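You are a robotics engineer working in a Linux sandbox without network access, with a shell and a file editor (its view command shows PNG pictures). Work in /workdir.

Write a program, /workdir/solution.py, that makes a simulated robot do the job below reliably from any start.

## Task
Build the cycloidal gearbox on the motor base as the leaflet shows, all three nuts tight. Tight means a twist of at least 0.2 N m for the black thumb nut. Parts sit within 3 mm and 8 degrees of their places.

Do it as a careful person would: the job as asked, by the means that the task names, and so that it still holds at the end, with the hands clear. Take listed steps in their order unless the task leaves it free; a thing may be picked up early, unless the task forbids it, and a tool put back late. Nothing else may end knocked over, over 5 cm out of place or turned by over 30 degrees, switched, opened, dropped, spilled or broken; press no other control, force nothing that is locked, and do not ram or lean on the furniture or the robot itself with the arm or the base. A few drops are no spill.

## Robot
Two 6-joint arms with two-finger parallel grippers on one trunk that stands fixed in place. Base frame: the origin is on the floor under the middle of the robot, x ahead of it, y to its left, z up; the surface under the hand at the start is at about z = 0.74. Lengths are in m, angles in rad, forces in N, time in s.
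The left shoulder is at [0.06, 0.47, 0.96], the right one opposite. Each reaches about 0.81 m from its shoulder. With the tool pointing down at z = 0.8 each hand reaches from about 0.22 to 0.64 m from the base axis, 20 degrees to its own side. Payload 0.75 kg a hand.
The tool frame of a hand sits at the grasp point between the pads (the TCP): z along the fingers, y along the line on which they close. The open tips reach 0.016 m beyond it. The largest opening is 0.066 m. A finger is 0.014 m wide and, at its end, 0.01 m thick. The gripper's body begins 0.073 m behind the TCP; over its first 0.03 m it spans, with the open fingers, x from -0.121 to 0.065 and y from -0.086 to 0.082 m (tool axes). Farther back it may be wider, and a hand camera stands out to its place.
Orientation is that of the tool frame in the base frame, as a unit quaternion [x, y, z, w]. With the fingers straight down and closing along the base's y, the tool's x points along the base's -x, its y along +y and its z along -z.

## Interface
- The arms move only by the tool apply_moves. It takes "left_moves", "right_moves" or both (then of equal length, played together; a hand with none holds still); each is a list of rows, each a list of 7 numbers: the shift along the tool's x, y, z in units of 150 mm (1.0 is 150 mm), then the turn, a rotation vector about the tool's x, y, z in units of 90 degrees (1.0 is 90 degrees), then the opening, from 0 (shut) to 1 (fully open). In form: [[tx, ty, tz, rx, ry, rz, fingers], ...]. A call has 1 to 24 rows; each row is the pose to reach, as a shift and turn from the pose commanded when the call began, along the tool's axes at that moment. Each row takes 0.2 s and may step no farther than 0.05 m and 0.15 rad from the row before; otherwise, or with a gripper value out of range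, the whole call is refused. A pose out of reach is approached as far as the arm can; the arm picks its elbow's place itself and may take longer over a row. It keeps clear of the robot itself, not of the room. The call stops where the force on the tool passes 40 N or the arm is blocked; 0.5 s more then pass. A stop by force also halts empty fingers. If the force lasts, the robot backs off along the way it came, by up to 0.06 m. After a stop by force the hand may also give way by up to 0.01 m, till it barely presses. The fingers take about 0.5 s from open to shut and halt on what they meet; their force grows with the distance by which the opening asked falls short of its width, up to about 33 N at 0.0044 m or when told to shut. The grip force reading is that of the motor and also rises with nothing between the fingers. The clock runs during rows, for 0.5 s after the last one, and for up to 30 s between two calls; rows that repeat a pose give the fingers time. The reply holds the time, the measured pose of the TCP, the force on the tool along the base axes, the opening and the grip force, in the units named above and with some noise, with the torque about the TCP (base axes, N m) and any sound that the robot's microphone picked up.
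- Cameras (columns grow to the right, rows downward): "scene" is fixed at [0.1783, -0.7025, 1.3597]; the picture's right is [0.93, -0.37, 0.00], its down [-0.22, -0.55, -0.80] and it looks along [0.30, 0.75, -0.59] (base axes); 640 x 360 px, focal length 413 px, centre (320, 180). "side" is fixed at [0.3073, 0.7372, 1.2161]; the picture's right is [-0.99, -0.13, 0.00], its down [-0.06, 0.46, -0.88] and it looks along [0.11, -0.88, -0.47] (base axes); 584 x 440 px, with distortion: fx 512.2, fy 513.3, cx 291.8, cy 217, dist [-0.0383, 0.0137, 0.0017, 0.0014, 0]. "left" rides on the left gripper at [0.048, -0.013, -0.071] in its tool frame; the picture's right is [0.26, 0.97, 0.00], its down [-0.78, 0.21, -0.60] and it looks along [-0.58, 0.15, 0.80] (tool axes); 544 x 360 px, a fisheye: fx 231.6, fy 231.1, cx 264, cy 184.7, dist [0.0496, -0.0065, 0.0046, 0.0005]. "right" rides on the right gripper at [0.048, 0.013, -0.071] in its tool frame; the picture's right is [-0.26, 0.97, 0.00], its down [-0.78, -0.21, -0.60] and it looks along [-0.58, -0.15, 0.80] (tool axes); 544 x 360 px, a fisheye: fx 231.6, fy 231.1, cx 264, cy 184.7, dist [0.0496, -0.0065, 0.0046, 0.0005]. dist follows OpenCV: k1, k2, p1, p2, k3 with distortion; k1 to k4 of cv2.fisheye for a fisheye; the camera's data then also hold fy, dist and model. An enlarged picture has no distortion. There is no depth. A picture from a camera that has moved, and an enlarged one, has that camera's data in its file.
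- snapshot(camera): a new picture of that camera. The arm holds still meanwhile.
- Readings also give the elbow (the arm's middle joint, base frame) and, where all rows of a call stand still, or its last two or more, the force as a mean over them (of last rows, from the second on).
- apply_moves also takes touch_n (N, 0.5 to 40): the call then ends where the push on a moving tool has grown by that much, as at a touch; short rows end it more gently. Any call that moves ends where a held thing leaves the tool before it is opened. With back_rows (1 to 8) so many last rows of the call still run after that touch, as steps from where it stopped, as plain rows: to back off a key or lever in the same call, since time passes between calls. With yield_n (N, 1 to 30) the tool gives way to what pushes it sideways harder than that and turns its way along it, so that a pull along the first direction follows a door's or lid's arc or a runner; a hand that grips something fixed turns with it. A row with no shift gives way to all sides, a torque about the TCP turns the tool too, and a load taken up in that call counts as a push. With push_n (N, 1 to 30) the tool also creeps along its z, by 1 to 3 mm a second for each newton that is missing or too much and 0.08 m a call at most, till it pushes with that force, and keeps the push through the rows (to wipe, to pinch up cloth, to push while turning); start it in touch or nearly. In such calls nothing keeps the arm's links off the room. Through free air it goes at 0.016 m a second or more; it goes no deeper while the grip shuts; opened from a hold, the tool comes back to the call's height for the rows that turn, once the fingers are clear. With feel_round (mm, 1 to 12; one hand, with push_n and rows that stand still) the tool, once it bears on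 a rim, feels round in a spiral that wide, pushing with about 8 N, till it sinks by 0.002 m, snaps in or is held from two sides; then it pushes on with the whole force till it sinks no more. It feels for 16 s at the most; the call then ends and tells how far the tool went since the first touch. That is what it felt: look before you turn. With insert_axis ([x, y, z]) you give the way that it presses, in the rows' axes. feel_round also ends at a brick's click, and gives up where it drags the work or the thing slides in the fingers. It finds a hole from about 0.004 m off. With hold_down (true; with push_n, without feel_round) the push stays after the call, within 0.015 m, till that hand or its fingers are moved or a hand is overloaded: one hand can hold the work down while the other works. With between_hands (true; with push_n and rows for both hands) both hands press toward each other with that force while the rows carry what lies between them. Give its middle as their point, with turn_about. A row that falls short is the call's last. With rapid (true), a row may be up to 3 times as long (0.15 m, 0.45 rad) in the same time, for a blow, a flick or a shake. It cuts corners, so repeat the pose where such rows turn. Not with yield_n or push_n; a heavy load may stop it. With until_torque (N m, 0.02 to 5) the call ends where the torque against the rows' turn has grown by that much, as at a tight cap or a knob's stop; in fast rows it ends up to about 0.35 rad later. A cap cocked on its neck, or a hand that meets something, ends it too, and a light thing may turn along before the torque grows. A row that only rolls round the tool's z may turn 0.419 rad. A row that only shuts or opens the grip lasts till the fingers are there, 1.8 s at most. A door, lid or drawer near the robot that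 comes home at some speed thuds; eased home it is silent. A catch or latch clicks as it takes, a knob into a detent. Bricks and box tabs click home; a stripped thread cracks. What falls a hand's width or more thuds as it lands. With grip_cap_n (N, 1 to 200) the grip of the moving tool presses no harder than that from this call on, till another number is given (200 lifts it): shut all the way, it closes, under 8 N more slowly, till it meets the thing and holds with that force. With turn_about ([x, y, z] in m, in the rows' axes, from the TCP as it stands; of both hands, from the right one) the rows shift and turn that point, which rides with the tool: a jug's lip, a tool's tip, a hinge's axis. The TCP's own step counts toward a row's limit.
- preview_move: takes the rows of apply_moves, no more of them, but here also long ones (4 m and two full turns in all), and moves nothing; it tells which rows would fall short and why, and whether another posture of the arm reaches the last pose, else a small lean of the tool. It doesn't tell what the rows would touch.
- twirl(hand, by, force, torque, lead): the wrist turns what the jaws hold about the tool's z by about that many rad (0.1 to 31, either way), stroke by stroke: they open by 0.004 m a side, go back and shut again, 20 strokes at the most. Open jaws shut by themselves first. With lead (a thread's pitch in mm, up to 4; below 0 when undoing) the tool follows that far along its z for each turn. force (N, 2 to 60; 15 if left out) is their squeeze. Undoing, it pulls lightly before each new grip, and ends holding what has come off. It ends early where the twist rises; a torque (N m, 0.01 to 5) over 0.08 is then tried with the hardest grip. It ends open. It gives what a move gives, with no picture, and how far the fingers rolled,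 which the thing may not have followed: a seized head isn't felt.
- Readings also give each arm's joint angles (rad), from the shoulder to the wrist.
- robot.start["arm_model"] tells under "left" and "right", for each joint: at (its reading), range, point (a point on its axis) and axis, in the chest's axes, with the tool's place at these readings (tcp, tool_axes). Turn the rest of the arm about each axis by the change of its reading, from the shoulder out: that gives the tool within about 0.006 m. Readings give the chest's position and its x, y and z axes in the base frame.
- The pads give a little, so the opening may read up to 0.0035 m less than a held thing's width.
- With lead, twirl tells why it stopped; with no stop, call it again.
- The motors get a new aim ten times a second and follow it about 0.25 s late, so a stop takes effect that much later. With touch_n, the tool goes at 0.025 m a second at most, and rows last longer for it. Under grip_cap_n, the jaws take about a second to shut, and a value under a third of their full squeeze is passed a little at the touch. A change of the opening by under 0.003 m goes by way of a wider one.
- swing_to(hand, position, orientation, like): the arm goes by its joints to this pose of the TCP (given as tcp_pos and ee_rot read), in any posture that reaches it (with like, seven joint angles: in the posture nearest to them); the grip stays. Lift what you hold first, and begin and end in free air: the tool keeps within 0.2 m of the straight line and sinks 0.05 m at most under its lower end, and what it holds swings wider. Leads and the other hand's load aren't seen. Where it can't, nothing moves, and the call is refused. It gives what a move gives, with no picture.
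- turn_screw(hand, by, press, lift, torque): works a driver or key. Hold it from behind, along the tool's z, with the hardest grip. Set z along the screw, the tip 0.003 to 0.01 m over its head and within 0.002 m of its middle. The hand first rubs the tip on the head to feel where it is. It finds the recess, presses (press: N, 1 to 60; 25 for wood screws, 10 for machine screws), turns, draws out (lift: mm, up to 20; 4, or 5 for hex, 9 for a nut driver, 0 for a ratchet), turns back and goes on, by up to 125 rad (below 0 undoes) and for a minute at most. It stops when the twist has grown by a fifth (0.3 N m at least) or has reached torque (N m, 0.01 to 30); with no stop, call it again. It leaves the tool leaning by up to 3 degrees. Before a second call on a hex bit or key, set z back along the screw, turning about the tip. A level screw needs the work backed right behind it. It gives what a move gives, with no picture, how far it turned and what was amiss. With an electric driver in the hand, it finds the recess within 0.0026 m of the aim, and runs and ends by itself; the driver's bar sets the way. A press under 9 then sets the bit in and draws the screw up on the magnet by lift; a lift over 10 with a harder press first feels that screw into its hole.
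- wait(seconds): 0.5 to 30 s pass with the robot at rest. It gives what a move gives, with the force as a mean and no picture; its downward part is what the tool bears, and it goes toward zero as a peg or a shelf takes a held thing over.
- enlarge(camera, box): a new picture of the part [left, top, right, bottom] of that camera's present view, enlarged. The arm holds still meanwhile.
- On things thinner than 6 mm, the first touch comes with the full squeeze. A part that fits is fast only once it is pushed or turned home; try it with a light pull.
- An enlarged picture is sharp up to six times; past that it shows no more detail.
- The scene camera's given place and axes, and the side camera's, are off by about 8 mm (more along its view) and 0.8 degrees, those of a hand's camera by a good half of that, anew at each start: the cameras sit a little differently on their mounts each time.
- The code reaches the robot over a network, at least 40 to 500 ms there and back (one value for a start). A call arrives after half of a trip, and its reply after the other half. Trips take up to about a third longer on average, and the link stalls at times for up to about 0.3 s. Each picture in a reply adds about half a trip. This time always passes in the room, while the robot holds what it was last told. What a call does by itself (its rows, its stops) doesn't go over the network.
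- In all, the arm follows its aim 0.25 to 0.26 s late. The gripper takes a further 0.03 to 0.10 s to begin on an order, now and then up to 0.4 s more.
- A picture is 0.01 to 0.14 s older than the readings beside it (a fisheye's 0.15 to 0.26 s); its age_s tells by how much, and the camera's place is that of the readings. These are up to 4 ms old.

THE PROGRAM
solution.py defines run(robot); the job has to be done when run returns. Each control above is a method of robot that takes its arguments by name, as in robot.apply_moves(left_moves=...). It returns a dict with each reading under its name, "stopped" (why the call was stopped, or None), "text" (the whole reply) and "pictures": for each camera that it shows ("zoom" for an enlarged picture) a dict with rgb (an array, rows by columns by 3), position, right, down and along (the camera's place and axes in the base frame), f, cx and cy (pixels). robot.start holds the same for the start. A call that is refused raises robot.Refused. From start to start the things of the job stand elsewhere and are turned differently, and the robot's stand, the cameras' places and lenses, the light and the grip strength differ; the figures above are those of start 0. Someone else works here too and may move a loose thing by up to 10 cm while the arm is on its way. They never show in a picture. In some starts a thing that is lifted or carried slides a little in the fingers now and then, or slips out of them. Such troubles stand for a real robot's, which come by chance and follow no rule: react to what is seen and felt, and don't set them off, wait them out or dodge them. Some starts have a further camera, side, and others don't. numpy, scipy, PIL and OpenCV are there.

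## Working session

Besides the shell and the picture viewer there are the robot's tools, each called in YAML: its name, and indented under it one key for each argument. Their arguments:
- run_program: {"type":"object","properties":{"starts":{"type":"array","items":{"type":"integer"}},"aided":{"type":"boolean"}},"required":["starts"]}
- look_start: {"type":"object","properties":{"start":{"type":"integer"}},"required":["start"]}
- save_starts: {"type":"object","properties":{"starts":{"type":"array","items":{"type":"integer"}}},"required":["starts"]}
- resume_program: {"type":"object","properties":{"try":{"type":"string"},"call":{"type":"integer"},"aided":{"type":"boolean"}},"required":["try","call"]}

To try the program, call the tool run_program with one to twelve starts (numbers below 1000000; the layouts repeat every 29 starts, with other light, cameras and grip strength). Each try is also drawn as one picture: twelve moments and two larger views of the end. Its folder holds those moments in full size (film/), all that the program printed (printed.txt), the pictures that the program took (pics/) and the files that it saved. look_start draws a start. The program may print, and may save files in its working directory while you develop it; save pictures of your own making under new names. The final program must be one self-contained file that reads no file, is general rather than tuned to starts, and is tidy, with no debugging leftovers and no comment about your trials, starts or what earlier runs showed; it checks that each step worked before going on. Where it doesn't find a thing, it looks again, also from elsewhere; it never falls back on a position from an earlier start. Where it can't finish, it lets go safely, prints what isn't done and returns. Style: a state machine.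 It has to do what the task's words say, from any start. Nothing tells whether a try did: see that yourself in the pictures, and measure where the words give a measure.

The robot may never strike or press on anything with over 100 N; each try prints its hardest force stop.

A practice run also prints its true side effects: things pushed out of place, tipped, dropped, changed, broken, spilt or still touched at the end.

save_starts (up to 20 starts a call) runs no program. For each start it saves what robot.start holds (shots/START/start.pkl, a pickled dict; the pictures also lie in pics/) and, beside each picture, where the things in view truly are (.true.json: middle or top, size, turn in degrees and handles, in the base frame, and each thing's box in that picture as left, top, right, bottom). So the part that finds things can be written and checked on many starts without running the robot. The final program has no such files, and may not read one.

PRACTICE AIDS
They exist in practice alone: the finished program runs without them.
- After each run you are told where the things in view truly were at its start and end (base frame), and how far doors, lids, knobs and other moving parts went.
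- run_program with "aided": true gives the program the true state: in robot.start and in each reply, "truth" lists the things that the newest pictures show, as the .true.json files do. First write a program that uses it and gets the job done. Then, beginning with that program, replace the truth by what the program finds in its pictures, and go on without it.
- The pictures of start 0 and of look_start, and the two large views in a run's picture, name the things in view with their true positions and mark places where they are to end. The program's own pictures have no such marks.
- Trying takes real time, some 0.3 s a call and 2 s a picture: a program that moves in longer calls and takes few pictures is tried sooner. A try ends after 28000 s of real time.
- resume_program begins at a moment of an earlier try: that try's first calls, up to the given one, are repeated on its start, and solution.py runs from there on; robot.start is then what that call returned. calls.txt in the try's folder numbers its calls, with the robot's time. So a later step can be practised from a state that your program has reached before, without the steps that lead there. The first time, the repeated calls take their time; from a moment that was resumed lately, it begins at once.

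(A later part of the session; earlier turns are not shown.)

```bash
cd /workdir; cat past.py; cat src/a_core.py src/b_vision.py
```

```text
import sys,re
for f in sys.argv[1:]:
    print(f); s=open(f+'/trace.txt').read(); o=[]
    for m in re.finditer(r'PAST (\S+) \(([^,]*), ([^)]*)\)|EXTRA (\d) F (\S+)|tilt (\S+) go|approach nut|\*\*\* ([^\n]*)|((?:T-?\d+ )+)|tilt (\S+) w|tilt (\S+) \n',s):
        if m.group(1): o.append('%d'%float(m.group(1)))
        elif m.group(4): o.append('| EXTRA%s F%s'%(m.group(4),m.group(5)))
        elif m.group(0)=='approach nut': o.append('\n')
        elif m.group(7): o.append('!' if 'Setback' in m.group(7) and 'PAST' in s[:m.start()] else '')
        elif m.group(8): T=[int(x[1:]) for x in m.group(8).split()]; o.append('[%d %d %d]'%(min(T),sum(T)/len(T),max(T)))
    print(' '.join(x for x in o if x))
import copy
import itertools

import cv2
import numpy as np
from scipy.optimize import least_squares, linear_sum_assignment, minimize
from scipy.spatial import ConvexHull
from scipy.spatial.transform import Rotation

MM = 0.001
UP = np.array([0.0, 0.0, 1.0])
TABLE = 0.74


# ---------------------------------------------------------------- rigid motions

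def turn(vector):
    return cv2.Rodrigues(np.asarray(vector, float))[0]


def turn_of(matrix):
    return Rotation.from_matrix(matrix).as_rotvec()


def rot_y(angle):
    c, s = np.cos(angle), np.sin(angle)
    return np.array([[c, 0, s], [0, 1, 0], [-s, 0, c]])


def rot_z(angle):
    c, s = np.cos(angle), np.sin(angle)
    return np.array([[c, -s, 0], [s, c, 0], [0, 0, 1]])


def polar(radius, angle):
    return np.stack([radius * np.cos(angle), radius * np.sin(angle)], -1)


def wrap(angle, period=2 * np.pi):
    return (angle + period / 2) % period - period / 2


def length(vectors):
    return np.linalg.norm(vectors, axis=-1)


class Pose:
    """A place p and axes R. a @ b chains two poses, a(points) maps points."""

    def __init__(self, p=(0, 0, 0), R=np.eye(3)):
        self.p, self.R = np.array(p, float), R

    def __matmul__(self, other):
        return Pose(self(other.p), self.R @ other.R)

    def __call__(self, points):
        return np.asarray(points) @ self.R.T + self.p

    def inverse(self):
        return Pose(-self.p @ self.R, self.R.T)

    def shifted(self, shift):
        return Pose(self.p + shift, self.R)

    def nudged(self, step):
        """Shifted by step[:3] and turned about its own origin by step[3:], in the outer axes."""
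        return Pose(self.p + step[:3], turn(step[3:]) @ self.R)

    def minus(self, other):
        return np.r_[self.p - other.p, turn_of(self.R @ other.R.T)]

    @property
    def yaw(self):
        return np.arctan2(self.R[1, 0] - self.R[0, 1], self.R[0, 0] + self.R[1, 1])

    @property
    def lean(self):
        return np.arccos(np.clip(self.R[2, 2], -1, 1))


# ---------------------------------------------------------------- kinematics

SIDES = {"left": 1, "right": -1}
UPPER_ARM, FOREARM, HAND = np.array([0.05955, 0, 0.3]), 0.3, 0.1998
ELBOW_BEND = np.arctan2(UPPER_ARM[0], UPPER_ARM[2])
POINTING_DOWN = np.diag([-1.0, 1.0, -1.0])


def chain(shoulder, q):
    """Tool pose, a point on each joint's axis, and the axes."""
    waist = rot_z(q[0])
    upper = waist @ rot_y(q[1])
    fore = upper @ rot_y(q[2])
    rolled = fore @ rot_z(q[3])
    hand = rolled @ rot_y(q[4]) @ rot_z(q[5])
    elbow = shoulder + upper @ UPPER_ARM
    wrist = elbow + fore[:, 2] * FOREARM
    points = np.array([shoulder, shoulder, elbow, wrist, wrist, wrist])
    axes = np.array([UP, upper[:, 1], upper[:, 1], fore[:, 2], rolled[:, 1], hand[:, 2]])
    return Pose(wrist + hand[:, 2] * HAND, hand), points, axes


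def jacobian(shoulder, q):
    tool, points, axes = chain(shoulder, q)
    return np.vstack([np.cross(axes, tool.p - points).T, axes.T])


def solve_joints(shoulder, tool):
    """The elbow-up joint angles for a tool pose, or None where it is out of reach."""
    wrist = tool.p - tool.R[:, 2] * HAND - shoulder
    upper = length(UPPER_ARM)
    cosine = (wrist @ wrist - upper ** 2 - FOREARM ** 2) / (2 * upper * FOREARM)
    if abs(cosine) > 1:
        return None
    bend = np.arccos(cosine)
    waist = np.arctan2(wrist[1], wrist[0])
    lift = (np.arctan2(length(wrist[:2]), wrist[2]) - ELBOW_BEND
            - np.arctan2(FOREARM * np.sin(bend), upper + FOREARM * cosine))
    elbow = bend + ELBOW_BEND
    m = (rot_z(waist) @ rot_y(lift + elbow)).T @ tool.R
    return np.array([waist, lift, elbow, np.arctan2(m[1, 2], m[0, 2]),
                     np.arccos(np.clip(m[2, 2], -1, 1)), np.arctan2(m[2, 1], -m[2, 0])])


def gravity_torques(q):
    """Rough torque of the links' weight at each joint."""
    tool, points, axes = chain(np.zeros(3), q)
    links = ((8, points[2] / 2, 2), (9, (points[2] + points[3]) / 2, 3), (9, points[3] + 0.09 * tool.R[:, 2], 6))
    torques = np.zeros(6)
    for weight, centre, joints in links:
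        arm = centre - points[:joints]
        torques[:joints] += weight * (arm[:, 0] * axes[:joints, 1] - arm[:, 1] * axes[:joints, 0])
    return torques


def leaning(heading, tilt, spin=0.0):
    """Tool axes with the fingers tilted from straight down toward a heading."""
    return rot_z(heading) @ rot_y(-tilt) @ POINTING_DOWN @ rot_z(spin)


def camera_mount(side):
    along = np.array([-0.5772, 0.1532 * side, 0.8021])
    along /= length(along)
    right = np.array([0.2558 * side, 0.9667, 0.0])
    right -= along * (along @ right)
    right /= length(right)
    return Pose([0.0481, -0.01275 * side, -0.0709], np.array([right, np.cross(along, right), along]).T)


# ---------------------------------------------------------------- pictures

def picture_pose(picture):
    u, _, v = np.linalg.svd(np.array([picture["right"], picture["down"], picture["along"]], float).T)
    return Pose(picture["position"], u @ v)


class View:
    """A picture with its lens and the pose that it was taken from."""

    def __init__(self, picture, pose):
        self.pose = pose
        self.rgb = np.ascontiguousarray(picture["rgb"])
        self.size = np.array(self.rgb.shape[1::-1])
        self.focal = np.array([picture["f"], picture.get("fy") or picture["f"]])
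        self.centre = np.array([picture["cx"], picture["cy"]]) - 0.5
        self.fisheye = picture.get("model") == "fisheye"
        self.dist = picture.get("dist")
        self.covered = np.zeros(self.rgb.shape[:2], np.uint8)
        self.blurs = {}

    def tones(self, blur=0.8):
        """The logarithm of the colours, in which an edge is as strong in shade as in light."""
        if blur not in self.blurs:
            self.blurs[blur] = cv2.GaussianBlur(np.log(self.rgb.astype(np.float32) + 12), (0, 0), blur)
        return self.blurs[blur]

    def project(self, points):
        c = (np.asarray(points) - self.pose.p) @ self.pose.R
        if self.fisheye:
            off = np.maximum(np.hypot(c[..., 0], c[..., 1]), 1e-9)
            angle = np.arctan2(off, c[..., 2])
            bent = angle * np.polyval(np.r_[self.dist[::-1], 1], angle * angle)
            return self.centre + self.focal * c[..., :2] * (bent / off)[..., None]
        return self.centre + self.focal * c[..., :2] / np.maximum(c[..., 2:], 1e-4)

    def scale(self, point):
        """Pixels to the metre at a point."""
        return self.focal[0] / length(point - self.pose.p)

    def sample(self, image, pixels):
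        flat = np.clip(pixels, -9, 9999).astype(np.float32).reshape(-1, 2)
        padded = np.resize(flat, (-(-len(flat) // 512), 512, 2))
        values = cv2.remap(image, padded, None, cv2.INTER_LINEAR, borderMode=cv2.BORDER_REPLICATE)
        return values.reshape(-1, *image.shape[2:])[:len(flat)].reshape(pixels.shape[:-1] + image.shape[2:])

    def shows(self, pixels):
        inside = ((pixels > 3) & (pixels < self.size - 4)).all(-1)
        if self.fisheye:
            inside &= length(pixels - self.centre) < 1.13 * self.focal[0]
        return inside & (self.sample(self.covered, pixels) == 0)

    def cover(self, points, margin=3):
        """Marks the outline of these points as hiding what lies behind it."""
        ahead = (points - self.pose.p) @ self.pose.R[:, 2] > 0.005
        if ahead.sum() > 2:
            hull = cv2.convexHull(np.clip(self.project(points[ahead]), -9999, 9999).astype(np.int32))
            cv2.fillConvexPoly(self.covered, hull, 255)
            cv2.polylines(self.covered, [hull], True, 255, 2 * margin)


# ---------------------------------------------------------------- shapes made of edges

def hidden(points, eye, solids):
    """Which points an upright cylinder (x, y, radius, foot, top) hides from the eye."""
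    if not len(solids):
        return np.zeros(len(points), bool)
    solids = np.asarray(solids)[:, None]
    ray = eye - points
    rise = np.where(abs(ray[:, 2]) < 1e-9, 1e-9, ray[:, 2])
    a, b = (np.clip((solids[..., k] - points[:, 2]) / rise, 0, 1) for k in (3, 4))
    low, high = np.minimum(a, b), np.maximum(a, b)
    gap = solids[..., :2] - points[:, :2]
    nearest = np.clip((gap * ray[:, :2]).sum(-1) / ((ray[:, :2] ** 2).sum(-1) + 1e-12), low, high)
    return ((high > low + 1e-6) & (length(gap - nearest[..., None] * ray[:, :2]) < solids[..., 2])).any(0)


def placed(cylinders, pose):
    """Upright cylinders, moved to a pose."""
    return [np.r_[pose([x, y, 0])[:2], radius, pose.p[2] + foot, pose.p[2] + top] for x, y, radius, foot, top in cylinders]


class Shape:
    """The creases and round walls of a thing. It is described in mm and kept in m."""

    def __init__(self, spacing=1.2):
        self.spacing = spacing
        self.creases = np.zeros((0, 4, 3))
        self.walls = []
        self.solids = []

    def add(self, points, tangents, face, other_face):
        rows = np.stack(np.broadcast_arrays(points * MM, tangents, face, other_face), 1)
        self.creases = np.concatenate([self.creases, rows])
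        return self

    def turned(self, profile, at=(0, 0), arc=(0, 2 * np.pi)):
        """A lathe profile of (radius, height), up the outside and inward. Its ends are no edges."""
        profile = np.array(profile, float)
        steps = np.diff(profile, axis=0)
        normals = steps[:, ::-1] * [1, -1] / length(steps)[:, None]
        for k, (radius, z) in enumerate(profile[1:-1]):
            count = max(10, int((arc[1] - arc[0]) * radius / self.spacing))
            out = np.c_[polar(1, arc[0] + (np.arange(count) + 0.5) * (arc[1] - arc[0]) / count), np.zeros(count)]
            self.add(out * radius + [*at, z], np.cross(UP, out), *(out * n[0] + UP * n[1] for n in normals[k:k + 2]))
        for (r0, z0), (r1, z1) in zip(profile, profile[1:]):
            if r0 == r1 and z1 > z0:
                self.walls.append(np.array([*at, r0, z0, z1]) * MM)
                self.solid(at, r0, z0, z1)
        return self

    def solid(self, at, radius, foot, top):
        self.solids.append(np.array([*at, radius - 0.3, foot + 0.2, top - 0.2]) * MM)
        return self

    def line(self, a, b, face, other_face):
        a, b = np.array(a, float), np.array(b, float)
        count = max(1, int(length(b - a) / self.spacing))
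        share = (np.arange(count)[:, None] + 0.5) / count
        return self.add(a + share * (b - a), (b - a) / length(b - a), face, other_face)

    def prism(self, outline, foot, top, upright_edges=False):
        """An anticlockwise outline, drawn up from foot to top."""
        ahead = np.roll(outline, -1, 0)
        faces = np.cross(np.c_[ahead - outline, np.zeros(len(outline))], UP)
        faces /= length(faces)[:, None]
        for k, (a, b) in enumerate(zip(outline, ahead)):
            self.line([*a, foot], [*b, foot], faces[k], -UP).line([*a, top], [*b, top], faces[k], UP)
            if upright_edges:
                self.line([*a, foot + 1], [*a, top - 1], faces[k], faces[k - 1])
        return self

    def include(self, other, pose):
        """Takes in another shape that stands upright at a pose."""
        creases = other.creases @ pose.R.T
        creases[:, 0] += pose.p
        self.creases = np.concatenate([self.creases, creases])
        self.walls += placed(other.walls, pose)
        self.solids += placed(other.solids, pose)
        return self

    def marks(self):
        """The shape with only those edges that tell how it is turned about its axis."""
        shape, points, tangents = copy.copy(self), self.creases[:, 0], self.creases[:, 1]
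        shape.creases = self.creases[(abs((points * tangents)[:, :2].sum(1)) > 1e-7) | (tangents[:, 2] != 0)]
        shape.walls = [wall for wall in self.walls if wall[:2].any()]
        return shape

    def edges(self, eye):
        """Points on the edges seen from the eye, their tangents, and a number for each."""
        points, tangents = self.creases[:, 0], self.creases[:, 1]
        ray = eye - points
        seen = (self.creases[:, 2:] * ray[:, None]).sum(-1).max(1) > 0.08 * length(ray)
        for x, y, radius, foot, top in self.walls:
            toward = eye[:2] - [x, y]
            count = max(1, int((top - foot) / MM / self.spacing))
            heights = foot + (np.arange(count) + 0.5) / count * (top - foot)
            for sign in (1, -1):
                angle = np.arctan2(toward[1], toward[0]) + sign * np.arccos(min(radius / length(toward), 1))
                points = np.r_[points, np.c_[np.tile([x, y] + polar(radius, angle), (count, 1)), heights]]
                tangents = np.r_[tangents, np.tile(UP, (count, 1))]
                seen = np.r_[seen, np.full(count, length(toward) > 1.5 * radius)]
        numbers = np.nonzero(seen)[0]
        numbers = numbers[~hidden(points[numbers], eye, self.solids)]
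        return points[numbers], tangents[numbers], numbers


# ---------------------------------------------------------------- fitting shapes to pictures

def outline_in(view, shape, pose, solids=()):
    """Where the shape's visible edges fall in a view: points, pixels, normals and numbers."""
    points, tangents, numbers = shape.edges(pose.inverse()(view.pose.p))
    points = pose(points)
    pixels = view.project(points)
    along = view.project(points + 1e-4 * tangents @ pose.R.T) - pixels
    normals = along[:, ::-1] * [-1, 1] / np.maximum(length(along), 1e-9)[:, None]
    keep = ~hidden(points, view.pose.p, solids)
    if len(points):
        keep &= view.shows(pixels)
    return points[keep], pixels[keep], normals[keep], numbers[keep]


def edges_across(view, pixels, normals, reach, count=5):
    """The strongest edges along each normal: their distances in pixels and their weights."""
    steps = np.arange(-reach - 1, reach + 1.01, 0.5)
    lanes = np.array([-1.5, 0, 1.5])[:, None, None, None] * (normals[:, ::-1] * [-1, 1])[:, None]
    profile = view.sample(view.tones(), pixels[:, None] + steps[:, None] * normals[:, None] + lanes).mean(0)
    slope = np.sqrt(((profile[:, 2:] - profile[:, :-2]) ** 2).mean(-1))
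    before, here, after = slope[:, :-2], slope[:, 1:-1], slope[:, 2:]
    places = steps[2:-2] + 0.25 * np.clip((before - after) / np.minimum(before - 2 * here + after, -1e-9), -1, 1)
    peaks = here * ((here >= before) & (here > after))
    best = np.argsort(-peaks, 1)[:, :count]
    peaks = np.take_along_axis(peaks, best, 1)
    weights = peaks ** 3 / (peaks ** 3 + 0.015 ** 3) * np.sqrt(np.minimum(peaks / 0.08, 1))
    return np.take_along_axis(places, best, 1), weights


class Fit:
    """A shape's pose refined on the edges in some views, from a guess with known spreads.

    score is the share of the visible edges that were found, information what they tell of the pose."""

    def __init__(self, shape, views, guess, spread, widths=(1.5, 0.8, 0.4, 0.2), solids=()):
        self.pose, self.score, self.count, self.information = guess, 0.0, 0, np.zeros((6, 6))
        prior = np.diag(1 / np.square(spread)) if np.ndim(spread) == 1 else spread
        for width in widths:
            rows = [row for view in views for row in self.measure(view, shape, width * MM, solids)]
            if not rows:
                return
            slopes, places, weights, sigmas = (np.concatenate(column) for column in zip(*rows))
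            drift, step = self.pose.minus(guess), np.zeros(6)
            for _ in range(12):
                belief = weights * np.exp(-0.5 * ((places - (slopes @ step)[:, None]) / sigmas[:, None]) ** 2)
                belief /= belief.sum(1, keepdims=True) + 0.1
                scaled = slopes / (2 * sigmas[:, None]) ** 2
                self.information = (scaled * belief.sum(1)[:, None]).T @ slopes
                step = np.linalg.solve(self.information + prior, scaled.T @ (belief * places).sum(1) - prior @ drift)
            self.pose = self.pose.nudged(step)
            self.score, self.count = belief.sum(1).mean(), len(belief)

    def measure(self, view, shape, width, solids):
        points, pixels, normals, _ = outline_in(view, shape, self.pose, solids)
        if len(points) >= 4:
            sigma = max(0.6, width * view.scale(self.pose.p))
            places, weights = edges_across(view, pixels, normals, int(3 * sigma) + 2)
            shifts = np.stack([((view.project(points + 1e-5 * axis) - pixels) * normals).sum(1) / 1e-5
                               for axis in np.eye(3)], 1)
            yield np.c_[shifts, np.cross(points - self.pose.p, shifts)], places, weights, np.full(len(points), sigma)


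def edge_votes(view, shape, pose, shifts, width, solids=(), most=150):
    """For each shift of the pose: the sum of edge strength under the shape's edges, and their count."""
    points, _, normals, _ = outline_in(view, shape, pose, solids)
    if len(points) < 4:
        return np.zeros(len(shifts)), np.zeros(len(shifts))
    pick = np.unique(np.linspace(0, len(points) - 1, most).astype(int))
    blur = round(float(np.clip(width * view.scale(pose.p), 0.8, 6)) * 2) / 2
    pixels = view.project(points[pick] + shifts[:, None])
    across = normals[pick] * blur
    tones = view.tones(blur)
    rise = view.sample(tones, pixels + across) - view.sample(tones, pixels - across)
    run = view.sample(tones, pixels + across[:, ::-1] * [-1, 1]) - view.sample(tones, pixels - across[:, ::-1] * [-1, 1])
    rise, run = (rise ** 2).mean(-1), (run ** 2).mean(-1)
    shown = view.shows(pixels)
    return ((rise - run) / (rise + run + 0.04 ** 2) * shown).sum(1), shown.sum(1)


def grid(reach, step):
    """Level shifts that fill a disc."""
    line = np.arange(-int(reach / step), int(reach / step) + 1) * step
    shifts = np.stack(np.meshgrid(line, line, [0.0]), -1).reshape(-1, 3)
    return shifts[length(shifts) <= reach + 1e-9]


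def scan(shape, views, poses, shifts, width, solids=()):
    """The best of the poses under each of the shifts, and its score."""
    best = (-1.0, poses[0])
    for pose in poses:
        votes, counts = np.sum([edge_votes(view, shape, pose, shifts, width, solids) for view in views], 0)
        scores = votes / (np.maximum(counts, 0.7 * counts.max()) + 5)
        if scores.max() > best[0]:
            best = (scores.max(), pose.shifted(shifts[scores.argmax()]))
    return best[1], best[0]
```

```bash
cd /workdir; cat src/c_shapes.py src/e_find.py
```

```text
# ---------------------------------------------------------------- the gearbox (mm)

PLATE = 0.064
HOLES = polar(33.0, np.arange(7) * 2 * np.pi / 7 - np.pi / 2)
POSTS = polar(58.0, np.arange(3) * 2 * np.pi / 3)
LOBES = np.arange(6) * np.pi / 3
ECCENTRIC = 2.0
ALWAYS = np.array([1.0, 0.0, -1.0])


def base_shape():
    shape = Shape(2.0).turned([(0, -13.7), (68.2, -13.7), (68.2, -0.6), (67.6, 0), (0, 0)])
    shape.turned([(0, -63.6), (68, -63.6), (68, -63)])
    for hole in HOLES:
        shape.turned([(8, 0), (6.35, 0), (5.15, -1.4), (5.15, -9)], hole)
    for post in POSTS:
        shape.prism(post + polar(5.9, LOBES), 0, 27.5, upright_edges=True).solid(post, 5.3, 0, 27.5)
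        shape.turned([(2.9, 29), (2.9, 45)], post)
    return shape.turned([(4, 1), (4, 15)]).turned([(2.3, 18), (2.3, 29)])


def roller_shape():
    return Shape(0.8).turned([(3.75, 0), (4.97, 1.3), (4.97, 35.7), (3.75, 37), (0, 37)])


def cam_shape():
    """The flat of its bore faces +x, and the bore is shifted that way."""
    shape = Shape(0.6).turned([(8, 0), (8.9, 1), (8.9, 20.9), (7.9, 22), (0, 22)])
    corner = np.arccos(3.4 / 5.25)
    ends = polar(5.25, np.array([-corner, corner])) + [ECCENTRIC, 0]
    shape.turned([(7, 22), (5.25, 22), (0, 21)], (ECCENTRIC, 0), (corner, 2 * np.pi - corner))
    return shape.line([*ends[0], 22], [*ends[1], 22], UP, UP)


def disc_shape():
    """A lobe points along +x."""
    angles = np.arange(144) * np.pi / 72
    shape = Shape().prism(polar(27.4 + 1.96 * np.cos(6 * angles) - 0.24 * np.cos(12 * angles), angles), 0.7, 9.7)
    shape.solid((0, 0), 25, 0, 10).turned([(13, 10), (11.9, 10), (11.9, 21.8), (9.3, 21.8), (9.3, 15)])
    for hole in polar(18.5, LOBES):
        shape.turned([(9, 9.7), (4.95, 9.7), (4.95, 5)], hole)
    return shape


def flange_shape():
    """A pin stands on +x."""
    shape = Shape().turned([(0, 20.7), (23, 20.7), (23, 24.7), (9.95, 25), (9.95, 54.5), (8.5, 56), (0, 56)])
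    for pin in polar(18.5, LOBES):
        shape.turned([(1.5, 0), (2.5, 1), (2.5, 20.5)], pin)
    return shape


def cover_shape():
    """A corner points along +x. The plate is clear, so that its lower edges show all round."""
    outline = []
    for post in POSTS:
        heading = np.arctan2(post[1], post[0])
        outline += [*(post + polar(9.7, heading + np.linspace(-0.95, 0.95, 9))), polar(41.9, heading + np.pi / 3)]
    shape = Shape(1.5).prism(np.array(outline), 0, 6)
    shape.creases[:, 3] = UP
    for post in POSTS:
        shape.turned([(9, 6), (3.6, 6), (3.6, 2)], post).turned([(9, 0), (5.3, 0), (0, 0)], post)
    return shape.turned([(30, 6), (17.8, 6), (17.8, 19.6), (10.8, 20), (10.8, 6)])


def nut_shape():
    return Shape(0.8).turned([(0, 0.4), (7.4, 0.4), (7.4, 6.8), (12.8, 6.8), (12.8, 16.2), (3.3, 16.6), (3.3, 10)])


def rings(drums, spacing=0.007):
    """Points on the tops and sides of upright cylinders."""
    points = []
    for x, y, radius, foot, top in drums:
        for r in np.arange(radius, 0, -0.012):
            count = int(2 * np.pi * r / spacing) + 4
            ring = [x, y] + polar(r, np.arange(count) * 2 * np.pi / count)
            heights = np.linspace(top, foot, int((top - foot) / spacing) + 2)[:5] if r == radius else [top]
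            points += [np.c_[ring, np.full(count, z)] for z in heights]
    return np.concatenate(points)


class Kind:
    """A kind of part. Given in mm: its bulk as upright cylinders, and where the fingertips grip it.

    symmetry is how many of its turns look alike, 0 for a round part. tint is its tone less the table's, and
    clarity the least strength of its edges from afar."""

    def __init__(self, name, shape, drums, grip_radius, grip_height, symmetry, tint, clarity):
        self.name, self.shape, self.symmetry = name, shape, symmetry
        self.tint, self.clarity = np.array(tint), clarity
        self.points = rings(np.array(drums) * MM)
        self.radius, self.height = length(self.points[:, :2]).max(), self.points[:, 2].max()
        self.grip_width, self.grip_height = 2 * grip_radius * MM, grip_height * MM
        self.size = max(self.radius, self.height / 2)

    def middle(self, pose):
        return pose(UP * self.height / 2)

    def spins(self, step):
        """Turns about its axis that show it in every way."""
        return [Pose(R=rot_z(angle)) for angle in np.arange(0, 2 * np.pi / (self.symmetry or 1000), step)]


BASE = base_shape()
BASE_DRUMS = np.array([(0, 0, 68, -PLATE / MM, 0), (0, 0, 4, 0, 31)]
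                      + [(*post, radius, 0, top) for post in POSTS for radius, top in ((6, 28), (3, 47))]) * MM
COVER_DRUMS = ([(0, 0, 42, 0, 6), (0, 0, 18, 6, 20)]
               + [(*post * share, radius, 0, 6) for post in POSTS for share, radius in ((0.65, 22), (1, 10))])
CAM = Kind("cam", cam_shape(), [(0, 0, 9, 0, 22)], 9, 11, 1, (-0.35, -0.55, -1.2), 0.56)
ROLLER = Kind("roller", roller_shape(), [(0, 0, 5, 0, 37)], 5, 24, 0, (-0.33, -0.33, -0.33), 0.29)
DISC = Kind("disc", disc_shape(), [(0, 0, 29.3, 0, 10), (0, 0, 12, 10, 22)], 12, 13.5, 6, (-1.1, -0.5, -0.9), 0.48)
FLANGE = Kind("flange", flange_shape(), [(0, 0, 23, 0, 25), (0, 0, 10, 25, 56)], 10, 41, 6, (-0.55, -0.9, -0.2), 0.3)
COVER = Kind("cover", cover_shape(), COVER_DRUMS, 18, 10, 3, (-1.0, -1.0, -1.0), 0.32)
NUT = Kind("nut", nut_shape(), [(0, 0, 13, 0, 16.5)], 13, 8, 0, (-1.0, -1.0, -1.0), 0.6)
KINDS = (COVER, DISC, FLANGE, CAM, NUT, ROLLER)


class Thing:
    """A part at a pose."""

    def __init__(self, kind, pose):
        self.kind, self.pose = kind, pose

    def points(self):
        return self.pose(self.kind.points)

    def ball(self, margin):
        return self.kind.middle(self.pose), self.kind.size + margin


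class Seat:
    """Where a part belongs on the base. Given in mm: the height at which it first meets something, and from how
    far above its place it drops in by itself."""

    def __init__(self, kind, place, height, entry, drop=2.8, yaw=0.0):
        self.kind, self.entry, self.drop = kind, entry * MM, drop * MM
        self.pose = Pose(np.r_[place, height] * MM, rot_z(yaw))


def leaflet_steps():
    """The seats in the leaflet's order. Within a step the order is free."""
    return [[Seat(CAM, (0, -ECCENTRIC), 0, 31, yaw=np.pi / 2)],
            [Seat(ROLLER, hole, -10, 0, drop=5.5) for hole in HOLES],
            [Seat(DISC, (0, -ECCENTRIC), 0, 27)],
            [Seat(FLANGE, (0, 0), 2, 22)],
            [Seat(COVER, (0, 0), 28, 58)],
            [Seat(NUT, post, 40, 47) for post in POSTS]]


# In m: a tight nut's height over the base, and its thread's pitch.
NUT_HOME, NUT_PITCH = 0.034, 0.001


def standing(place, yaw):
    """The pose of a base that stands on the table."""
    return Pose([place[0], place[1], TABLE + PLATE], rot_z(yaw))


# ---------------------------------------------------------------- the gripper (mm, tool axes)

TIP = np.array([2.0, 0.0, 16.0])
SPAN = 0.066


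def finger_section(depth, width, side):
    """The corners of a finger's cross-section, so far behind its tip."""
    back, front = -2.5 - 0.334 * depth, 7.6 + 0.204 * depth
    inner, outer = width / MM / 2 + 0.09 * depth, width / MM / 2 + 1.7 + 0.428 * depth
    return np.array([[x, side * y, TIP[2] - depth] for x in (back, front) for y in (inner, outer)])


def fingers_shape(width):
    shape = Shape(1.0)
    for side in (1, -1):
        tip, root = finger_section(0, width, side), finger_section(30, width, side)
        for a, b in ((tip[0], tip[2]), (tip[0], root[0]), (tip[3], root[3])):
            shape.line(a, b, ALWAYS, ALWAYS)
    return shape


def finger_hull(width, side):
    return np.r_[finger_section(0, width, side), finger_section(50, width, side)] * MM


def finger_hulls(width):
    """Convex pieces, in m, that together hold both fingers."""
    for side in (1, -1):
        yield finger_hull(width, side)
        inner, outer = side * (width / MM / 2 + 4), side * (width / MM / 2 + 25)
        yield np.array([[x, y, z] for x, z in ((-20, -32), (19, -32), (31, -43), (31, -53), (21, -72), (-21, -72), (-28, -50))
                        for y in (inner, outer)]) * MM


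def box_corners(xs, ys, zs):
    return np.array([[x, y, z] for x in xs for y in ys for z in zs]) * MM


# The fingers' rail, the camera, the housing opposite it, and the wrist.
BODY = [np.r_[box_corners((-20, 20), (-76, 76), (-72, -98)), box_corners((-36, 34), (-50, 50), (-94, -98))],
        box_corners((20, 67), (-24, 24), (-71, -95)), box_corners((-115, -30), (-28, 28), (-85, -135)),
        box_corners((-38, 32), (-32, 32), (-98, -240))]
# Points all over the open hand.
SKIN = np.unique([(a + b) / 2 for piece in [*finger_hulls(SPAN), *BODY] for a in piece for b in piece], axis=0)

# ---------------------------------------------------------------- finding things

# How far off, in mm, an edge may lie in each round of a close fit.
FINE = (1, 0.6, 0.3, 0.15)


def find_ring(view):
    """Looks all over a view for the base's ring of seven dark holes."""
    step = 0.002
    plane = np.stack(np.meshgrid(np.arange(0.15, 0.8, step), np.arange(-0.45, 0.45, step), TABLE + PLATE,
                                 indexing="ij"), -1)[:, :, 0]
    pixels = view.project(plane)
    top = view.sample(view.tones(), pixels).mean(-1)
    dark = np.clip(cv2.GaussianBlur(top, (0, 0), 4) - cv2.GaussianBlur(top, (0, 0), 1.3), -0.1, 0.15) * view.shows(pixels)
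    dark -= cv2.GaussianBlur(dark, (0, 0), 4)
    rings = []
    for size in (0.92, 0.96, 1.0, 1.04, 1.08):
        for yaw in np.arange(-4, 5) * 2 * np.pi / 63:
            holes = np.round(HOLES @ rot_z(yaw)[:2, :2].T * size * MM / step).astype(int)
            darkness = np.array([np.roll(dark, -hole, (0, 1)) for hole in holes])
            darkness = darkness.mean(0) - 0.7 * darkness.std(0)
            middle = plane.reshape(-1, 3)[darkness.argmax()]
            rings.append((darkness.max(), Pose(view.pose.p + (middle - view.pose.p) / size, rot_z(yaw))))
    return max(rings, key=lambda found: found[0])[1]


def fit_base(view, ring):
    """The ring of holes is the same after a seventh of a turn: the posts tell which turn is right."""
    fits = [Fit(BASE, [view], ring @ Pose(R=rot_z(k * 2 * np.pi / 7)), [0.01] * 3 + [0.06] * 3, (2.5, 2, 1.5, 1, 0.7, 0.4))
            for k in range(7)]
    return max(fits, key=lambda fit: fit.score)


def fit_roughly_known(view, shape, guesses, reach):
    """Fits the base within reach of one of some guesses."""
    guess = scan(shape, [view], guesses, grid(reach, 0.003), 0.003)[0]
    guess = Fit(shape, [view], guess, [0.01] * 3 + [0.05] * 3, (3, 2.5, 2, 1.5, 1, 0.7)).pose
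    return Fit(shape, [view], guess, [0.005] * 3 + [0.03] * 3, (0.7, 0.4, 0.25))


def fit_gearbox(view, shape, guess, solids):
    """Fits the base with all that is on it. Where it fits badly or has moved, it is also sought round about."""
    def refined(pose):
        return Fit(shape, [view], pose, [0.004] * 3 + [0.015] * 3, (2.5, 2, 1.5, 1, 0.6, 0.3, 0.2), solids)

    near = refined(guess)
    if near.score > 0.55 and length(near.pose.p - guess.p) < 0.003:
        return near
    turns = [guess @ Pose(R=rot_z(angle)) for angle in np.arange(-5, 6) * 0.04]
    far = refined(scan(shape, [view], turns, grid(0.015, 0.002), 0.0015, solids)[0])
    return far if far.score > near.score + 0.01 else near


def find_fingers(arm):
    """Fits the fingertips in their own hand's camera."""
    view = arm.photograph((arm.tool(UP * 0.012), arm.width / 2 + 0.014))
    view.pose = arm.mount()
    view.covered[:] = 0
    shape = fingers_shape(arm.width)
    shifts = np.concatenate([grid(0.014, 0.001) + [0, 0, z] for z in np.arange(-0.018, 0.019, 0.0015)])
    guess = scan(shape, [view], [Pose()], shifts, 0.001)[0]
    return view, Fit(shape, [view], guess, [0.005] * 3 + [0.01] * 3, (1, 0.6, 0.3, 0.2))


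def fit_turned(view, kind, fit, spread, solids):
    """The fit, or a new one where the part's marks show clearly better at another turn about its axis."""
    marks, poses = kind.shape.marks(), [fit.pose @ spin for spin in kind.spins(0.03)]
    votes = [edge_votes(view, marks, pose, grid(0.0003, 0.0003), 0.0003, solids, 400) for pose in poses]
    scores = np.array([(strength - 0.15 * count).max() for strength, count in votes])
    if scores.max() < scores[0] + max(3, 0.25 * scores.max()):
        return fit
    return Fit(kind.shape, [view], poses[scores.argmax()], spread, FINE[1:], solids)


def fit_resting(view, thing, reach, solids):
    """Fits a part that rests within reach of where it is thought to be."""
    kind, spread = thing.kind, np.array([0.003, 0.003, 0.002, 0.01, 0.01, 0.001])
    pose = scan(kind.shape, [view], [thing.pose], grid(reach, 0.001), 0.001, solids)[0]
    if kind.symmetry:
        pose = Fit(kind.shape, [view], pose, spread, (1, 0.6), solids).pose
        pose = scan(kind.shape, [view], [pose @ spin for spin in kind.spins(0.07)], grid(0.001, 0.0005), 0.0004, solids)[0]
        spread[5] = 0.1
    return fit_turned(view, kind, Fit(kind.shape, [view], pose, spread, FINE, solids), spread, solids)


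def fit_gripped(view, kind, tool, held, solids):
    """Fits a part between the fingers. It can only have slid, or swung about the line on which they close."""
    axis = held.R[:, 2] * [1, 0, 1] / length(held.R[::2, 2])
    guess = tool @ Pose(held.p * [1, 0, 1], turn(np.cross(held.R[:, 2], axis)) @ held.R)
    axes = tool.R @ np.array([np.cross([0, 1, 0], axis), [0, 1, 0], axis]).T
    spread = np.array([0.002, 0.0004, 0.002, 0.01, 0.04, 0.05 if kind.symmetry else 0.001])
    prior = np.kron(np.eye(2), axes) @ np.diag(spread ** -2) @ np.kron(np.eye(2), axes).T
    pivot = Pose(UP * kind.grip_height)
    swung = [(guess @ pivot).nudged(np.r_[0, 0, 0, axes[:, 1] * angle]) @ pivot.inverse() for angle in np.arange(-9, 10) * 0.06]
    slides = grid(0.008, 0.001)[:, [0, 2, 1]] * [0.6, 0, 1] @ axes.T
    slid = sorted((scan(kind.shape, [view], [pose], slides, 0.0005, solids) for pose in swung), key=lambda found: -found[1])
    fits = [Fit(kind.shape, [view], pose, prior, FINE, solids) for pose, _ in [(guess, 0), *slid[:4]]]
    best = max(fits, key=lambda fit: fit.score - length(fit.pose.minus(guess).reshape(2, 3)) @ [4, 0.2])
    return fit_turned(view, kind, best, prior, solids)


def fit_seated(view, kind, seat, solids):
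    """Fits a part that is on its seat, or stuck somewhere above it."""
    raised = scan(kind.shape, [view], [seat], np.arange(-0.008, 0.03, 0.0005)[:, None] * seat.R[:, 2], 0.0005, solids)[0]
    spread = [0.0003, 0.0003, 0.002, 0.01, 0.01, 0.02 if kind.symmetry else 0.001]
    fits = [Fit(kind.shape, [view], pose, spread, (1, 0.6, 0.3, 0.2), solids) for pose in (seat, raised)]
    return max(fits, key=lambda fit: fit.score - 5 * length(fit.pose.p - seat.p))


class TableTop:
    """What some views show on the table. Their median, seen from straight above, tells where to look closer."""

    STEP = 0.002
    WOOD = np.array([0.23, 0.01, -0.35])

    def __init__(self, views, station, solids):
        self.views, self.solids = views, solids
        xs, ys = np.arange(-0.215, 0.255, self.STEP), np.arange(-0.345, 0.415, self.STEP)
        self.places = np.stack(np.meshgrid(station[0] + xs, station[1] + ys, TABLE + 0.013, indexing="ij"), -1)[:, :, 0]
        layers = []
        for view in views:
            pixels = view.project(self.places)
            seen = view.shows(pixels) & (length(self.places - view.pose.p) < 0.55)
            seen[seen] = ~hidden(self.places[seen], view.pose.p, solids[:1])
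            tones = view.sample(view.tones(), pixels)
            layers.append(np.ma.array(tones - np.median(tones[seen], 0), mask=np.repeat(~seen, 3)))
        self.tones = np.ma.median(np.ma.array(layers), 0).filled(0).astype(np.float32)

    def clutter(self):
        """Points on top of wooden things, such as the roller holder, and of the neighbours' orange ones."""
        red, green, blue = np.moveaxis(self.tones, -1, 0)
        wood, orange = np.uint8(length(self.tones - self.WOOD) < 0.22), np.uint8((red > green + 0.45) & (green > blue + 0.4))
        for operation in (cv2.MORPH_CLOSE, cv2.MORPH_OPEN):
            wood = cv2.morphologyEx(wood, operation, np.ones((9, 9)), borderValue=0)
        return np.concatenate([self.places[::3, ::3][cv2.dilate(mask, np.ones((3, 3)))[::3, ::3] > 0] + UP * rise
                               for mask, rise in ((wood, 0.005), (orange, 0.005), (orange, 0.015))])

    def spots(self, kind):
        """Places that have this kind's tint and stand out to all sides, the most marked first."""
        tones = cv2.GaussianBlur(self.tones, (0, 0), kind.grip_width / 3 / self.STEP)
        tinted = tones @ kind.tint / (kind.tint @ kind.tint)
        shifts = np.round(polar((kind.radius + 0.011) / self.STEP, np.arange(6) * np.pi / 6)).astype(int)
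        around = [(np.roll(tinted, shift, (0, 1)) + np.roll(tinted, -shift, (0, 1))) / 2 for shift in shifts]
        marked = np.float32(tinted - np.sort(around, 0)[-2:].mean(0))
        peaks = (marked == cv2.dilate(marked, np.ones((9, 9)))) & (marked > 0.08)
        shade = np.clip((tones - kind.tint).mean(-1, keepdims=True), -0.4, 0)
        peaks &= length(tones - shade - kind.tint) < max(0.6, 0.5 * length(kind.tint))
        peaks = np.pad(peaks[3:-3, 3:-3], 3)
        return self.places[peaks][np.argsort(-marked[peaks])]

    def match(self, kind, spot):
        """The pose near a spot at which a part's edges show best, and how clearly."""
        views = [view for view in self.views
                 if view.shows(view.project(spot[None]))[0] and not hidden(spot[None], view.pose.p, self.solids)[0]]
        views = sorted(views, key=lambda view: length(view.pose.p - spot))[:6]
        poses = [Pose([*spot[:2], TABLE]) @ spin for spin in kind.spins(7 if kind is CAM else 0.15)]
        if not views:
            return poses[0], 0.0
        pose, score = scan(kind.shape, views, poses, grid(0.005 + kind.height / 5, 0.0015), 0.001, self.solids)
        return pose, score / kind.clarity

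    def find(self, kind, count, taken, known, refuted, least):
        """Up to so many parts of a kind, away from the points that other things take.

        A known part counts as fairly clear. A place counts for less each time that a close look has refuted it."""
        spots = [spot for spot in self.spots(kind) if length(taken[:, :2] - spot[:2]).min() > 0.008]
        spots = spots[:count + 4 + int(0.09 / kind.radius)]
        matches, things = [(1.0, thing.pose) for thing in known if thing.kind is kind], []
        for pose, clarity in (self.match(kind, spot) for spot in spots):
            doubts = sum(other.kind is kind and length(other.pose.p - pose.p) < 0.012 for other in refuted)
            matches.append((clarity * 0.75 ** doubts, pose))
        for clarity, pose in sorted(matches, key=lambda match: -match[0]):
            if clarity > least and all(length(pose.p - thing.pose.p) > kind.radius + 0.008 for thing in things):
                things.append(Thing(kind, pose))
        return things[:count]
```

```bash
cd /workdir; cat src/d_arm.py
```

```text
# ---------------------------------------------------------------- one arm

class Trouble(Exception):
    """A step did not go as it should."""


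class Arm:
    """One arm: its readings, a model of their errors, and moves that allow for joint friction."""

    LOW = np.array([-3.0, -1.75, 0.32, -2.9, 0.1, -2.98])
    HIGH = np.array([3.0, 1.215, 2.9, 2.9, 2.15, 2.98])
    MARGIN = np.array([0.14, 0.025, 0.14, 0.14, 0.1, 0.14])
    # The root's shift and turn, joint offsets, sag under gravity, the camera's shift and turn.
    ERROR_SPREAD = np.r_[[0.003] * 3, 0.004, 0.004, 0.03, 0.02, 0.02, [0.05] * 3,
                         0.001, 0.002, 0.005, 0.005, [0.006] * 3, [0.008] * 3]
    # How far the command leads a joint whose angle grows or shrinks, and the part that grows with its load.
    LEAD = np.array([[2, -1, 0, 3, 2, 3], [-2, -14, 0, -3, -5, -3]]) / 1000
    LEAD_BY_LOAD = np.array([[0, -0.5, 0, 0, 0, 0], [0, -3.5, -3.0, 0, 0, 0]]) / 1000
    CRUISE = 0.94
    # The front and the top of the trunk's deck, which the robot keeps its hands clear of.
    DECK = np.array([0.18, 0.833])

    def __init__(self, robot, name):
        self.robot, self.name, self.side = robot, name, SIDES[name]
        self.signs = np.array([-self.side, 1, 1, -self.side, 1, -self.side])
        self.shoulder = np.add(robot.start["chest position"], robot.start["arm_model"][name]["point"][1])
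        self.lens = robot.start["pictures"][name]
        self.errors = np.zeros(len(self.ERROR_SPREAD))
        self.sightings = []
        self.opening = 1.0
        self.parked = False
        self.read(robot.start)
        self.aim = self.q.copy()

    # Readings and their errors.

    def read(self, reply):
        """Takes the joint angles from a reply, refined by the more exact reading of the tool's pose."""
        q = np.array(reply[self.name + "_joint angles"])[[0, 1, 3, 4, 5, 6]] * self.signs
        tool = Pose(reply[self.name + "_tcp_pos"], Rotation.from_quat(reply[self.name + "_ee_rot"]).as_matrix())
        weights = np.repeat([6.0, 0.75], 3)
        slopes = jacobian(self.shoulder, q) * weights[:, None]
        gap = tool.minus(chain(self.shoulder, q)[0]) * weights
        self.q = q + np.linalg.solve(slopes.T @ slopes + np.eye(6), slopes.T @ gap)
        self.width = reply[self.name + "_width"]
        self.torque = np.array(reply[self.name + "_ft_torque"])
        self.fell_short = "out of reach" in reply["text"]
        if reply.get("stopped"):
            raise Trouble(reply["stopped"])

    def grips(self, width):
        return abs(self.width + 0.001 - width) < 0.0035

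    def twist(self):
        """The twist that resists a clockwise turn of what the hand grips, by the lesser of two readings."""
        axis = self.tool.R[:, 2]
        return min(self.torque[2], self.torque @ axis / axis[2])

    def offsets(self, q, errors):
        return np.r_[0, errors[6:11]] + np.r_[0, errors[11:15], 0] * gravity_torques(q)

    def root(self, errors):
        return Pose(self.shoulder).nudged(errors[:6])

    def tool_at(self, q, errors=None):
        errors = self.errors if errors is None else errors
        return self.root(errors) @ chain(np.zeros(3), q + self.offsets(q, errors))[0]

    def mount(self, errors=None):
        return camera_mount(self.side).nudged((self.errors if errors is None else errors)[15:])

    @property
    def tool(self):
        return self.tool_at(self.q)

    def joints_for(self, tool):
        """The readings at which the tool truly has this pose, or None where the arm cannot take it."""
        q = solve_joints(np.zeros(3), self.root(self.errors).inverse() @ tool)
        if q is None:
            return None
        q = wrap(q - self.offsets(q, self.errors))
        return q if (q > self.LOW).all() and (q < self.HIGH).all() else None

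    def strain(self, tool):
        """How awkward a pose is: steeply more near the deck, without end near a joint's limit or a stretched elbow."""
        q = self.joints_for(tool)
        if q is None or (q < self.LOW + self.MARGIN).any() or (q > self.HIGH - self.MARGIN).any():
            return np.inf
        excess = np.array([q[1] - 1.05, 0.95 - q[2], 0.7 - q[2], abs(q[3]), 0.6 - q[4], abs(q[5])])
        gaps = chain(self.shoulder, q)[0](SKIN)[:, ::2] - self.DECK
        gap = (length(np.maximum(gaps, 0)) + np.minimum(gaps.max(1), 0)).min()
        return np.maximum(excess, 0) ** 2 @ [30, 3, 40, 0.3, 4, 0.03] + np.exp(min((0.008 - gap) / 0.003, 9))

    def heading(self, point):
        return np.arctan2(*(point - self.shoulder)[1::-1])

    def within_reach(self, tool):
        """The joints for this pose, drawn toward the shoulder as far as need be."""
        inward = -np.r_[polar(1, self.heading(tool.p)), 0]
        for distance in np.arange(0, 0.4, 0.003):
            q = self.joints_for(tool.shifted(inward * distance))
            if q is not None:
                return q
        raise Trouble("the %s arm cannot take a pose" % self.name)

    def note(self, view, fit, landmark):
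        """Keeps a sighting of the base, or of the fingers, for the calibration."""
        axes = np.kron(np.eye(2), view.pose.R)
        floor = np.diag(np.repeat([2e-4, 1e-3], 3) ** 2)
        spread = np.linalg.inv(axes.T @ fit.information @ axes + np.eye(6)) + floor
        weights = np.linalg.cholesky(np.linalg.inv(spread)).T
        self.sightings.append((view.q, landmark, view.pose.inverse() @ fit.pose, weights))

    def sighted(self, landmark):
        return sum(sighting[1] == landmark for sighting in self.sightings)

    def misfits(self, errors, base):
        """How far each sighting is from what these errors imply, in its own spreads."""
        camera = self.mount(errors).inverse()
        rows = [errors / self.ERROR_SPREAD]
        for q, landmark, seen, weights in self.sightings:
            thing = self.tool_at(q, errors).inverse() @ base if landmark == "base" else Pose()
            rows.append(weights @ (camera @ thing).minus(seen))
        return np.concatenate(rows)

    # Pictures.

    def photograph(self, *balls):
        """An enlargement that holds these (centre, radius) balls, or with none the camera's whole view."""
        reply = (self.robot.enlarge(camera=self.name, box=self.frame(balls)) if balls
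                 else self.robot.snapshot(camera=self.name))
        picture, = reply["pictures"].values()
        view = View(picture, Pose())
        view.q, view.width = self.q, self.width
        view.turn = turn_of((chain(self.shoulder, self.q)[0] @ camera_mount(self.side)).R.T @ picture_pose(picture).R)
        return self.register(view)

    def register(self, view):
        """Gives a view the pose that the error model now implies, and masks the fingers in it."""
        tool = self.tool_at(view.q)
        view.pose = tool @ self.mount() @ Pose(R=turn(view.turn if length(view.turn) > 0.01 else np.zeros(3)))
        view.covered[:] = 0
        for hull in finger_hulls(view.width):
            view.cover(tool(hull))
        return view

    def between_fingers(self, view):
        """The view for what lies wholly between the fingers: only the one on the camera's side can hide that."""
        view = copy.copy(view)
        view.covered = np.zeros_like(view.covered)
        view.cover(self.tool(finger_hull(view.width, -self.side)), 2)
        return view

    def frame(self, balls):
        lens = View(self.lens, self.tool @ self.mount())
        points = np.concatenate([centre + radius * np.r_[lens.pose.R.T, -lens.pose.R.T] for centre, radius in balls])
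        pixels = np.clip(lens.project(points), 0, lens.size)
        low, high = pixels.min(0), pixels.max(0)
        half = min(max((high - low).max() / 2 + 3, 35), 150)
        middle = np.clip((low + high) / 2, half, lens.size - half)
        return [int(v) for v in np.r_[middle - half, middle + half]]

    def gaze(self, eye, target, lower=0.0):
        """The tool pose that has the camera at eye and the target just over the gap between the fingertips."""
        ray, gap = np.subtract(target, eye), UP * 0.03 - self.mount().p
        tilt = np.arctan2(length(ray[:2]), -ray[2]) - np.arctan2(-gap[0], gap[2]) + lower
        level = leaning(0, tilt) @ gap
        return self.eye_at(eye, leaning(np.arctan2(ray[1], ray[0]) - np.arctan2(level[1], max(level[0], 0.04)), tilt))

    def eye_at(self, eye, axes):
        return Pose(eye - axes @ self.mount().p, axes)

    # Commands.

    def play(self, steps, openings, **options):
        """Sends poses, given from the commanded one, as the rows of one call."""
        rows = [[*(step[:3] / 0.15), *(step[3:] / (np.pi / 2)), opening] for step, opening in zip(steps, openings)]
        self.parked, self.opening = False, openings[-1]
        self.read(self.robot.apply_moves(**{self.name + "_moves": np.array(rows).tolist()}, **options))

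    def send(self, aims):
        """Plays joint commands, with rows in between where a step would be too long."""
        aims = np.concatenate([self.divide(last, aim) for last, aim in zip([self.aim, *aims], aims)])
        for batch in np.array_split(aims, -(-len(aims) // 22)):
            start = chain(self.shoulder, self.aim)[0].inverse()
            steps = [(start @ chain(self.shoulder, aim)[0]).minus(Pose()) for aim in batch]
            self.play(steps, [self.opening] * len(steps))
            self.aim = batch[-1]
            if self.fell_short:
                raise Trouble("the %s arm falls short of a pose" % self.name)

    def divide(self, start, end):
        """The fewest even steps between two joint commands of which none is too long for a row."""
        for count in itertools.count(1):
            aims = np.linspace(start, end, count + 1)
            tools = [chain(self.shoulder, aim)[0] for aim in aims]
            steps = np.array([after.minus(before) for before, after in zip(tools, tools[1:])])
            if length(steps[:, :3]).max() < 0.047 and length(steps[:, 3:]).max() < 0.143:
                return aims[1:]

    def swing(self, tool):
        """Goes through free air by the joints. This also makes the command known."""
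        q = self.within_reach(tool)
        read = chain(self.shoulder, q)[0]
        self.read(self.robot.swing_to(hand=self.name, position=read.p.tolist(),
                                      orientation=Rotation.from_matrix(read.R).as_quat().tolist(),
                                      like=np.insert(q * self.signs, 2, 0.0).tolist()))
        self.aim = q

    def set_width(self, width, force=200):
        self.play([np.zeros(6)], [min(width / SPAN, 1.0)], grip_cap_n=force)

    def roll(self, angle):
        """Turns the last joint alone."""
        count = int(abs(angle) / 0.41) + 1
        self.play([np.r_[0, 0, 0, 0, 0, angle * (k + 1) / count] for k in range(count)], [self.opening] * count)
        self.aim = self.aim + np.eye(6)[5] * angle

    # Moves.

    def leads(self, q):
        return self.LEAD + self.LEAD_BY_LOAD * gravity_torques(q)

    def steady(self):
        """Sets each command midway in its joint's friction, so that the arm does not creep."""
        self.send([self.q + self.leads(self.q).mean(0)])

    def sweep(self, poses):
        """Moves the command as from the first of these tool poses through the others."""
        path = np.array([self.within_reach(pose) for pose in poses])
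        self.send(list(path[1:] - path[0] + self.aim))

    def follow(self, path):
        """Moves through joint readings, each command leading its joint by the friction."""
        path = np.array([self.q, *path])
        ways, anchor, aims = np.full(6, -1), self.q, []
        for k, q in enumerate(path):
            toward = path[max(k, 1)]
            moving = abs(toward - anchor) > 4e-4
            ways, anchor = np.where(moving, toward < anchor, ways), np.where(moving, toward, anchor)
            aims.append(q + np.where(ways < 0, self.aim - self.q, self.leads(q)[ways, range(6)]))
        self.send(aims + aims[-1:])

    def line(self, start, goal, speed):
        """Joint readings along the straight way between two tool poses, at so many m/s."""
        way = goal.minus(start)
        count = int(max(length(way[:3]), length(way[3:]) * 0.15) / (0.2 * speed)) + 1
        return [self.within_reach(start.nudged(way * (k + 1) / count)) for k in range(count)]

    def go(self, *legs):
        """Moves straight through (pose, speed) legs and returns by how much the last pose was missed."""
        path, start = [], self.tool
        for goal, speed in legs:
            path, start = path + self.line(start, goal, speed), goal
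        self.follow(path)
        return self.tool.minus(start)

    def descend(self, over, goal, speed):
        """Comes down on a pose by way of another one, at which the joints get time to arrive."""
        self.go(*[(over, speed)] * 3, (goal, 0.025))
        self.settle(goal)

    def settle(self, goal):
        """Corrects a small miss. Where friction leaves the tool short, the next try aims a little beyond."""
        miss, beyond = self.tool.p - goal.p, np.zeros(3)
        for _ in range(4):
            if length(miss) < 0.0022:
                return
            self.go((goal.shifted(beyond), 0.015))
            before, miss = miss, self.tool.p - goal.p
            beyond = np.where(miss * before > 0, np.clip(beyond - miss, -0.003, 0.003), 0)
        if length(miss) > 0.005 or miss[2] > 0.004:
            raise Trouble("the fingers of the %s hand do not get round the part" % self.name)

    def lift(self, height):
        self.go((self.tool.shifted(UP * height), 0.06))

    def travel(self, goal, height=CRUISE):
        """Goes up to a height, across by the joints, and down to a tool pose."""
        def raised(pose):
            return pose.shifted(UP * max(0.0, height - pose.p[2]))

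        way = goal.minus(self.tool)
        if length(way[:2]) < 0.012 and length(way[3:]) < 0.2:
            height = max(goal.p[2], self.tool.p[2])
        brake = goal.shifted(UP * np.clip(height - goal.p[2], 0, 0.03))
        for _ in range(2):
            path = self.line(self.tool, raised(self.tool), 0.12)
            end = self.within_reach(raised(goal))
            count = int(max(abs(end - path[-1]) / [0.07, 0.07, 0.08, 0.12, 0.12, 0.13])) + 2
            path += [self.within_reach(raised(self.tool_at(q))) for q in np.linspace(path[-1], end, count)[1:]]
            self.follow(path + self.line(self.tool_at(end), brake, 0.1) + self.line(brake, goal, 0.04))
            miss = self.tool.minus(self.tool_at(self.within_reach(goal)))
            if length(miss[:3] * [1, 1, 0.6]) < 0.009 and length(miss[3:]) < 0.05:
                return
            self.withdraw()
        raise Trouble("the %s arm does not arrive" % self.name)

    def withdraw(self):
        """Rises straight up without relying on the command, which is unknown after a stop, and resets it."""
        count = max(1, int((self.CRUISE + 0.02 - self.tool.p[2]) / 0.015))
        self.play([np.r_[UP @ self.tool.R * 0.015 * (k + 1), 0, 0, 0] for k in range(count)], [self.opening] * count)
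        self.swing(self.tool.shifted(UP * 0.02))

    def rest_pose(self):
        return Pose([0.26, 0.42 * self.side, 1.06], leaning(-0.2 * self.side, 0))

    def park(self):
        if not self.parked:
            self.travel(self.rest_pose(), 1.0)
            self.parked = True


def calibrate(arms, base):
    """Fits the arms' error models and the base's pose to all sightings. Returns that pose."""
    def misfits(x):
        return np.concatenate([arm.misfits(errors, standing(x[:2], x[2]))
                               for arm, errors in zip(arms, np.split(x[3:], len(arms)))])

    x = np.concatenate([base.p[:2], [base.yaw]] + [arm.errors for arm in arms])
    x = least_squares(misfits, x, x_scale=0.01, max_nfev=15).x
    for arm, errors in zip(arms, np.split(x[3:], len(arms))):
        arm.errors = errors
    return standing(x[:2], x[2])
```

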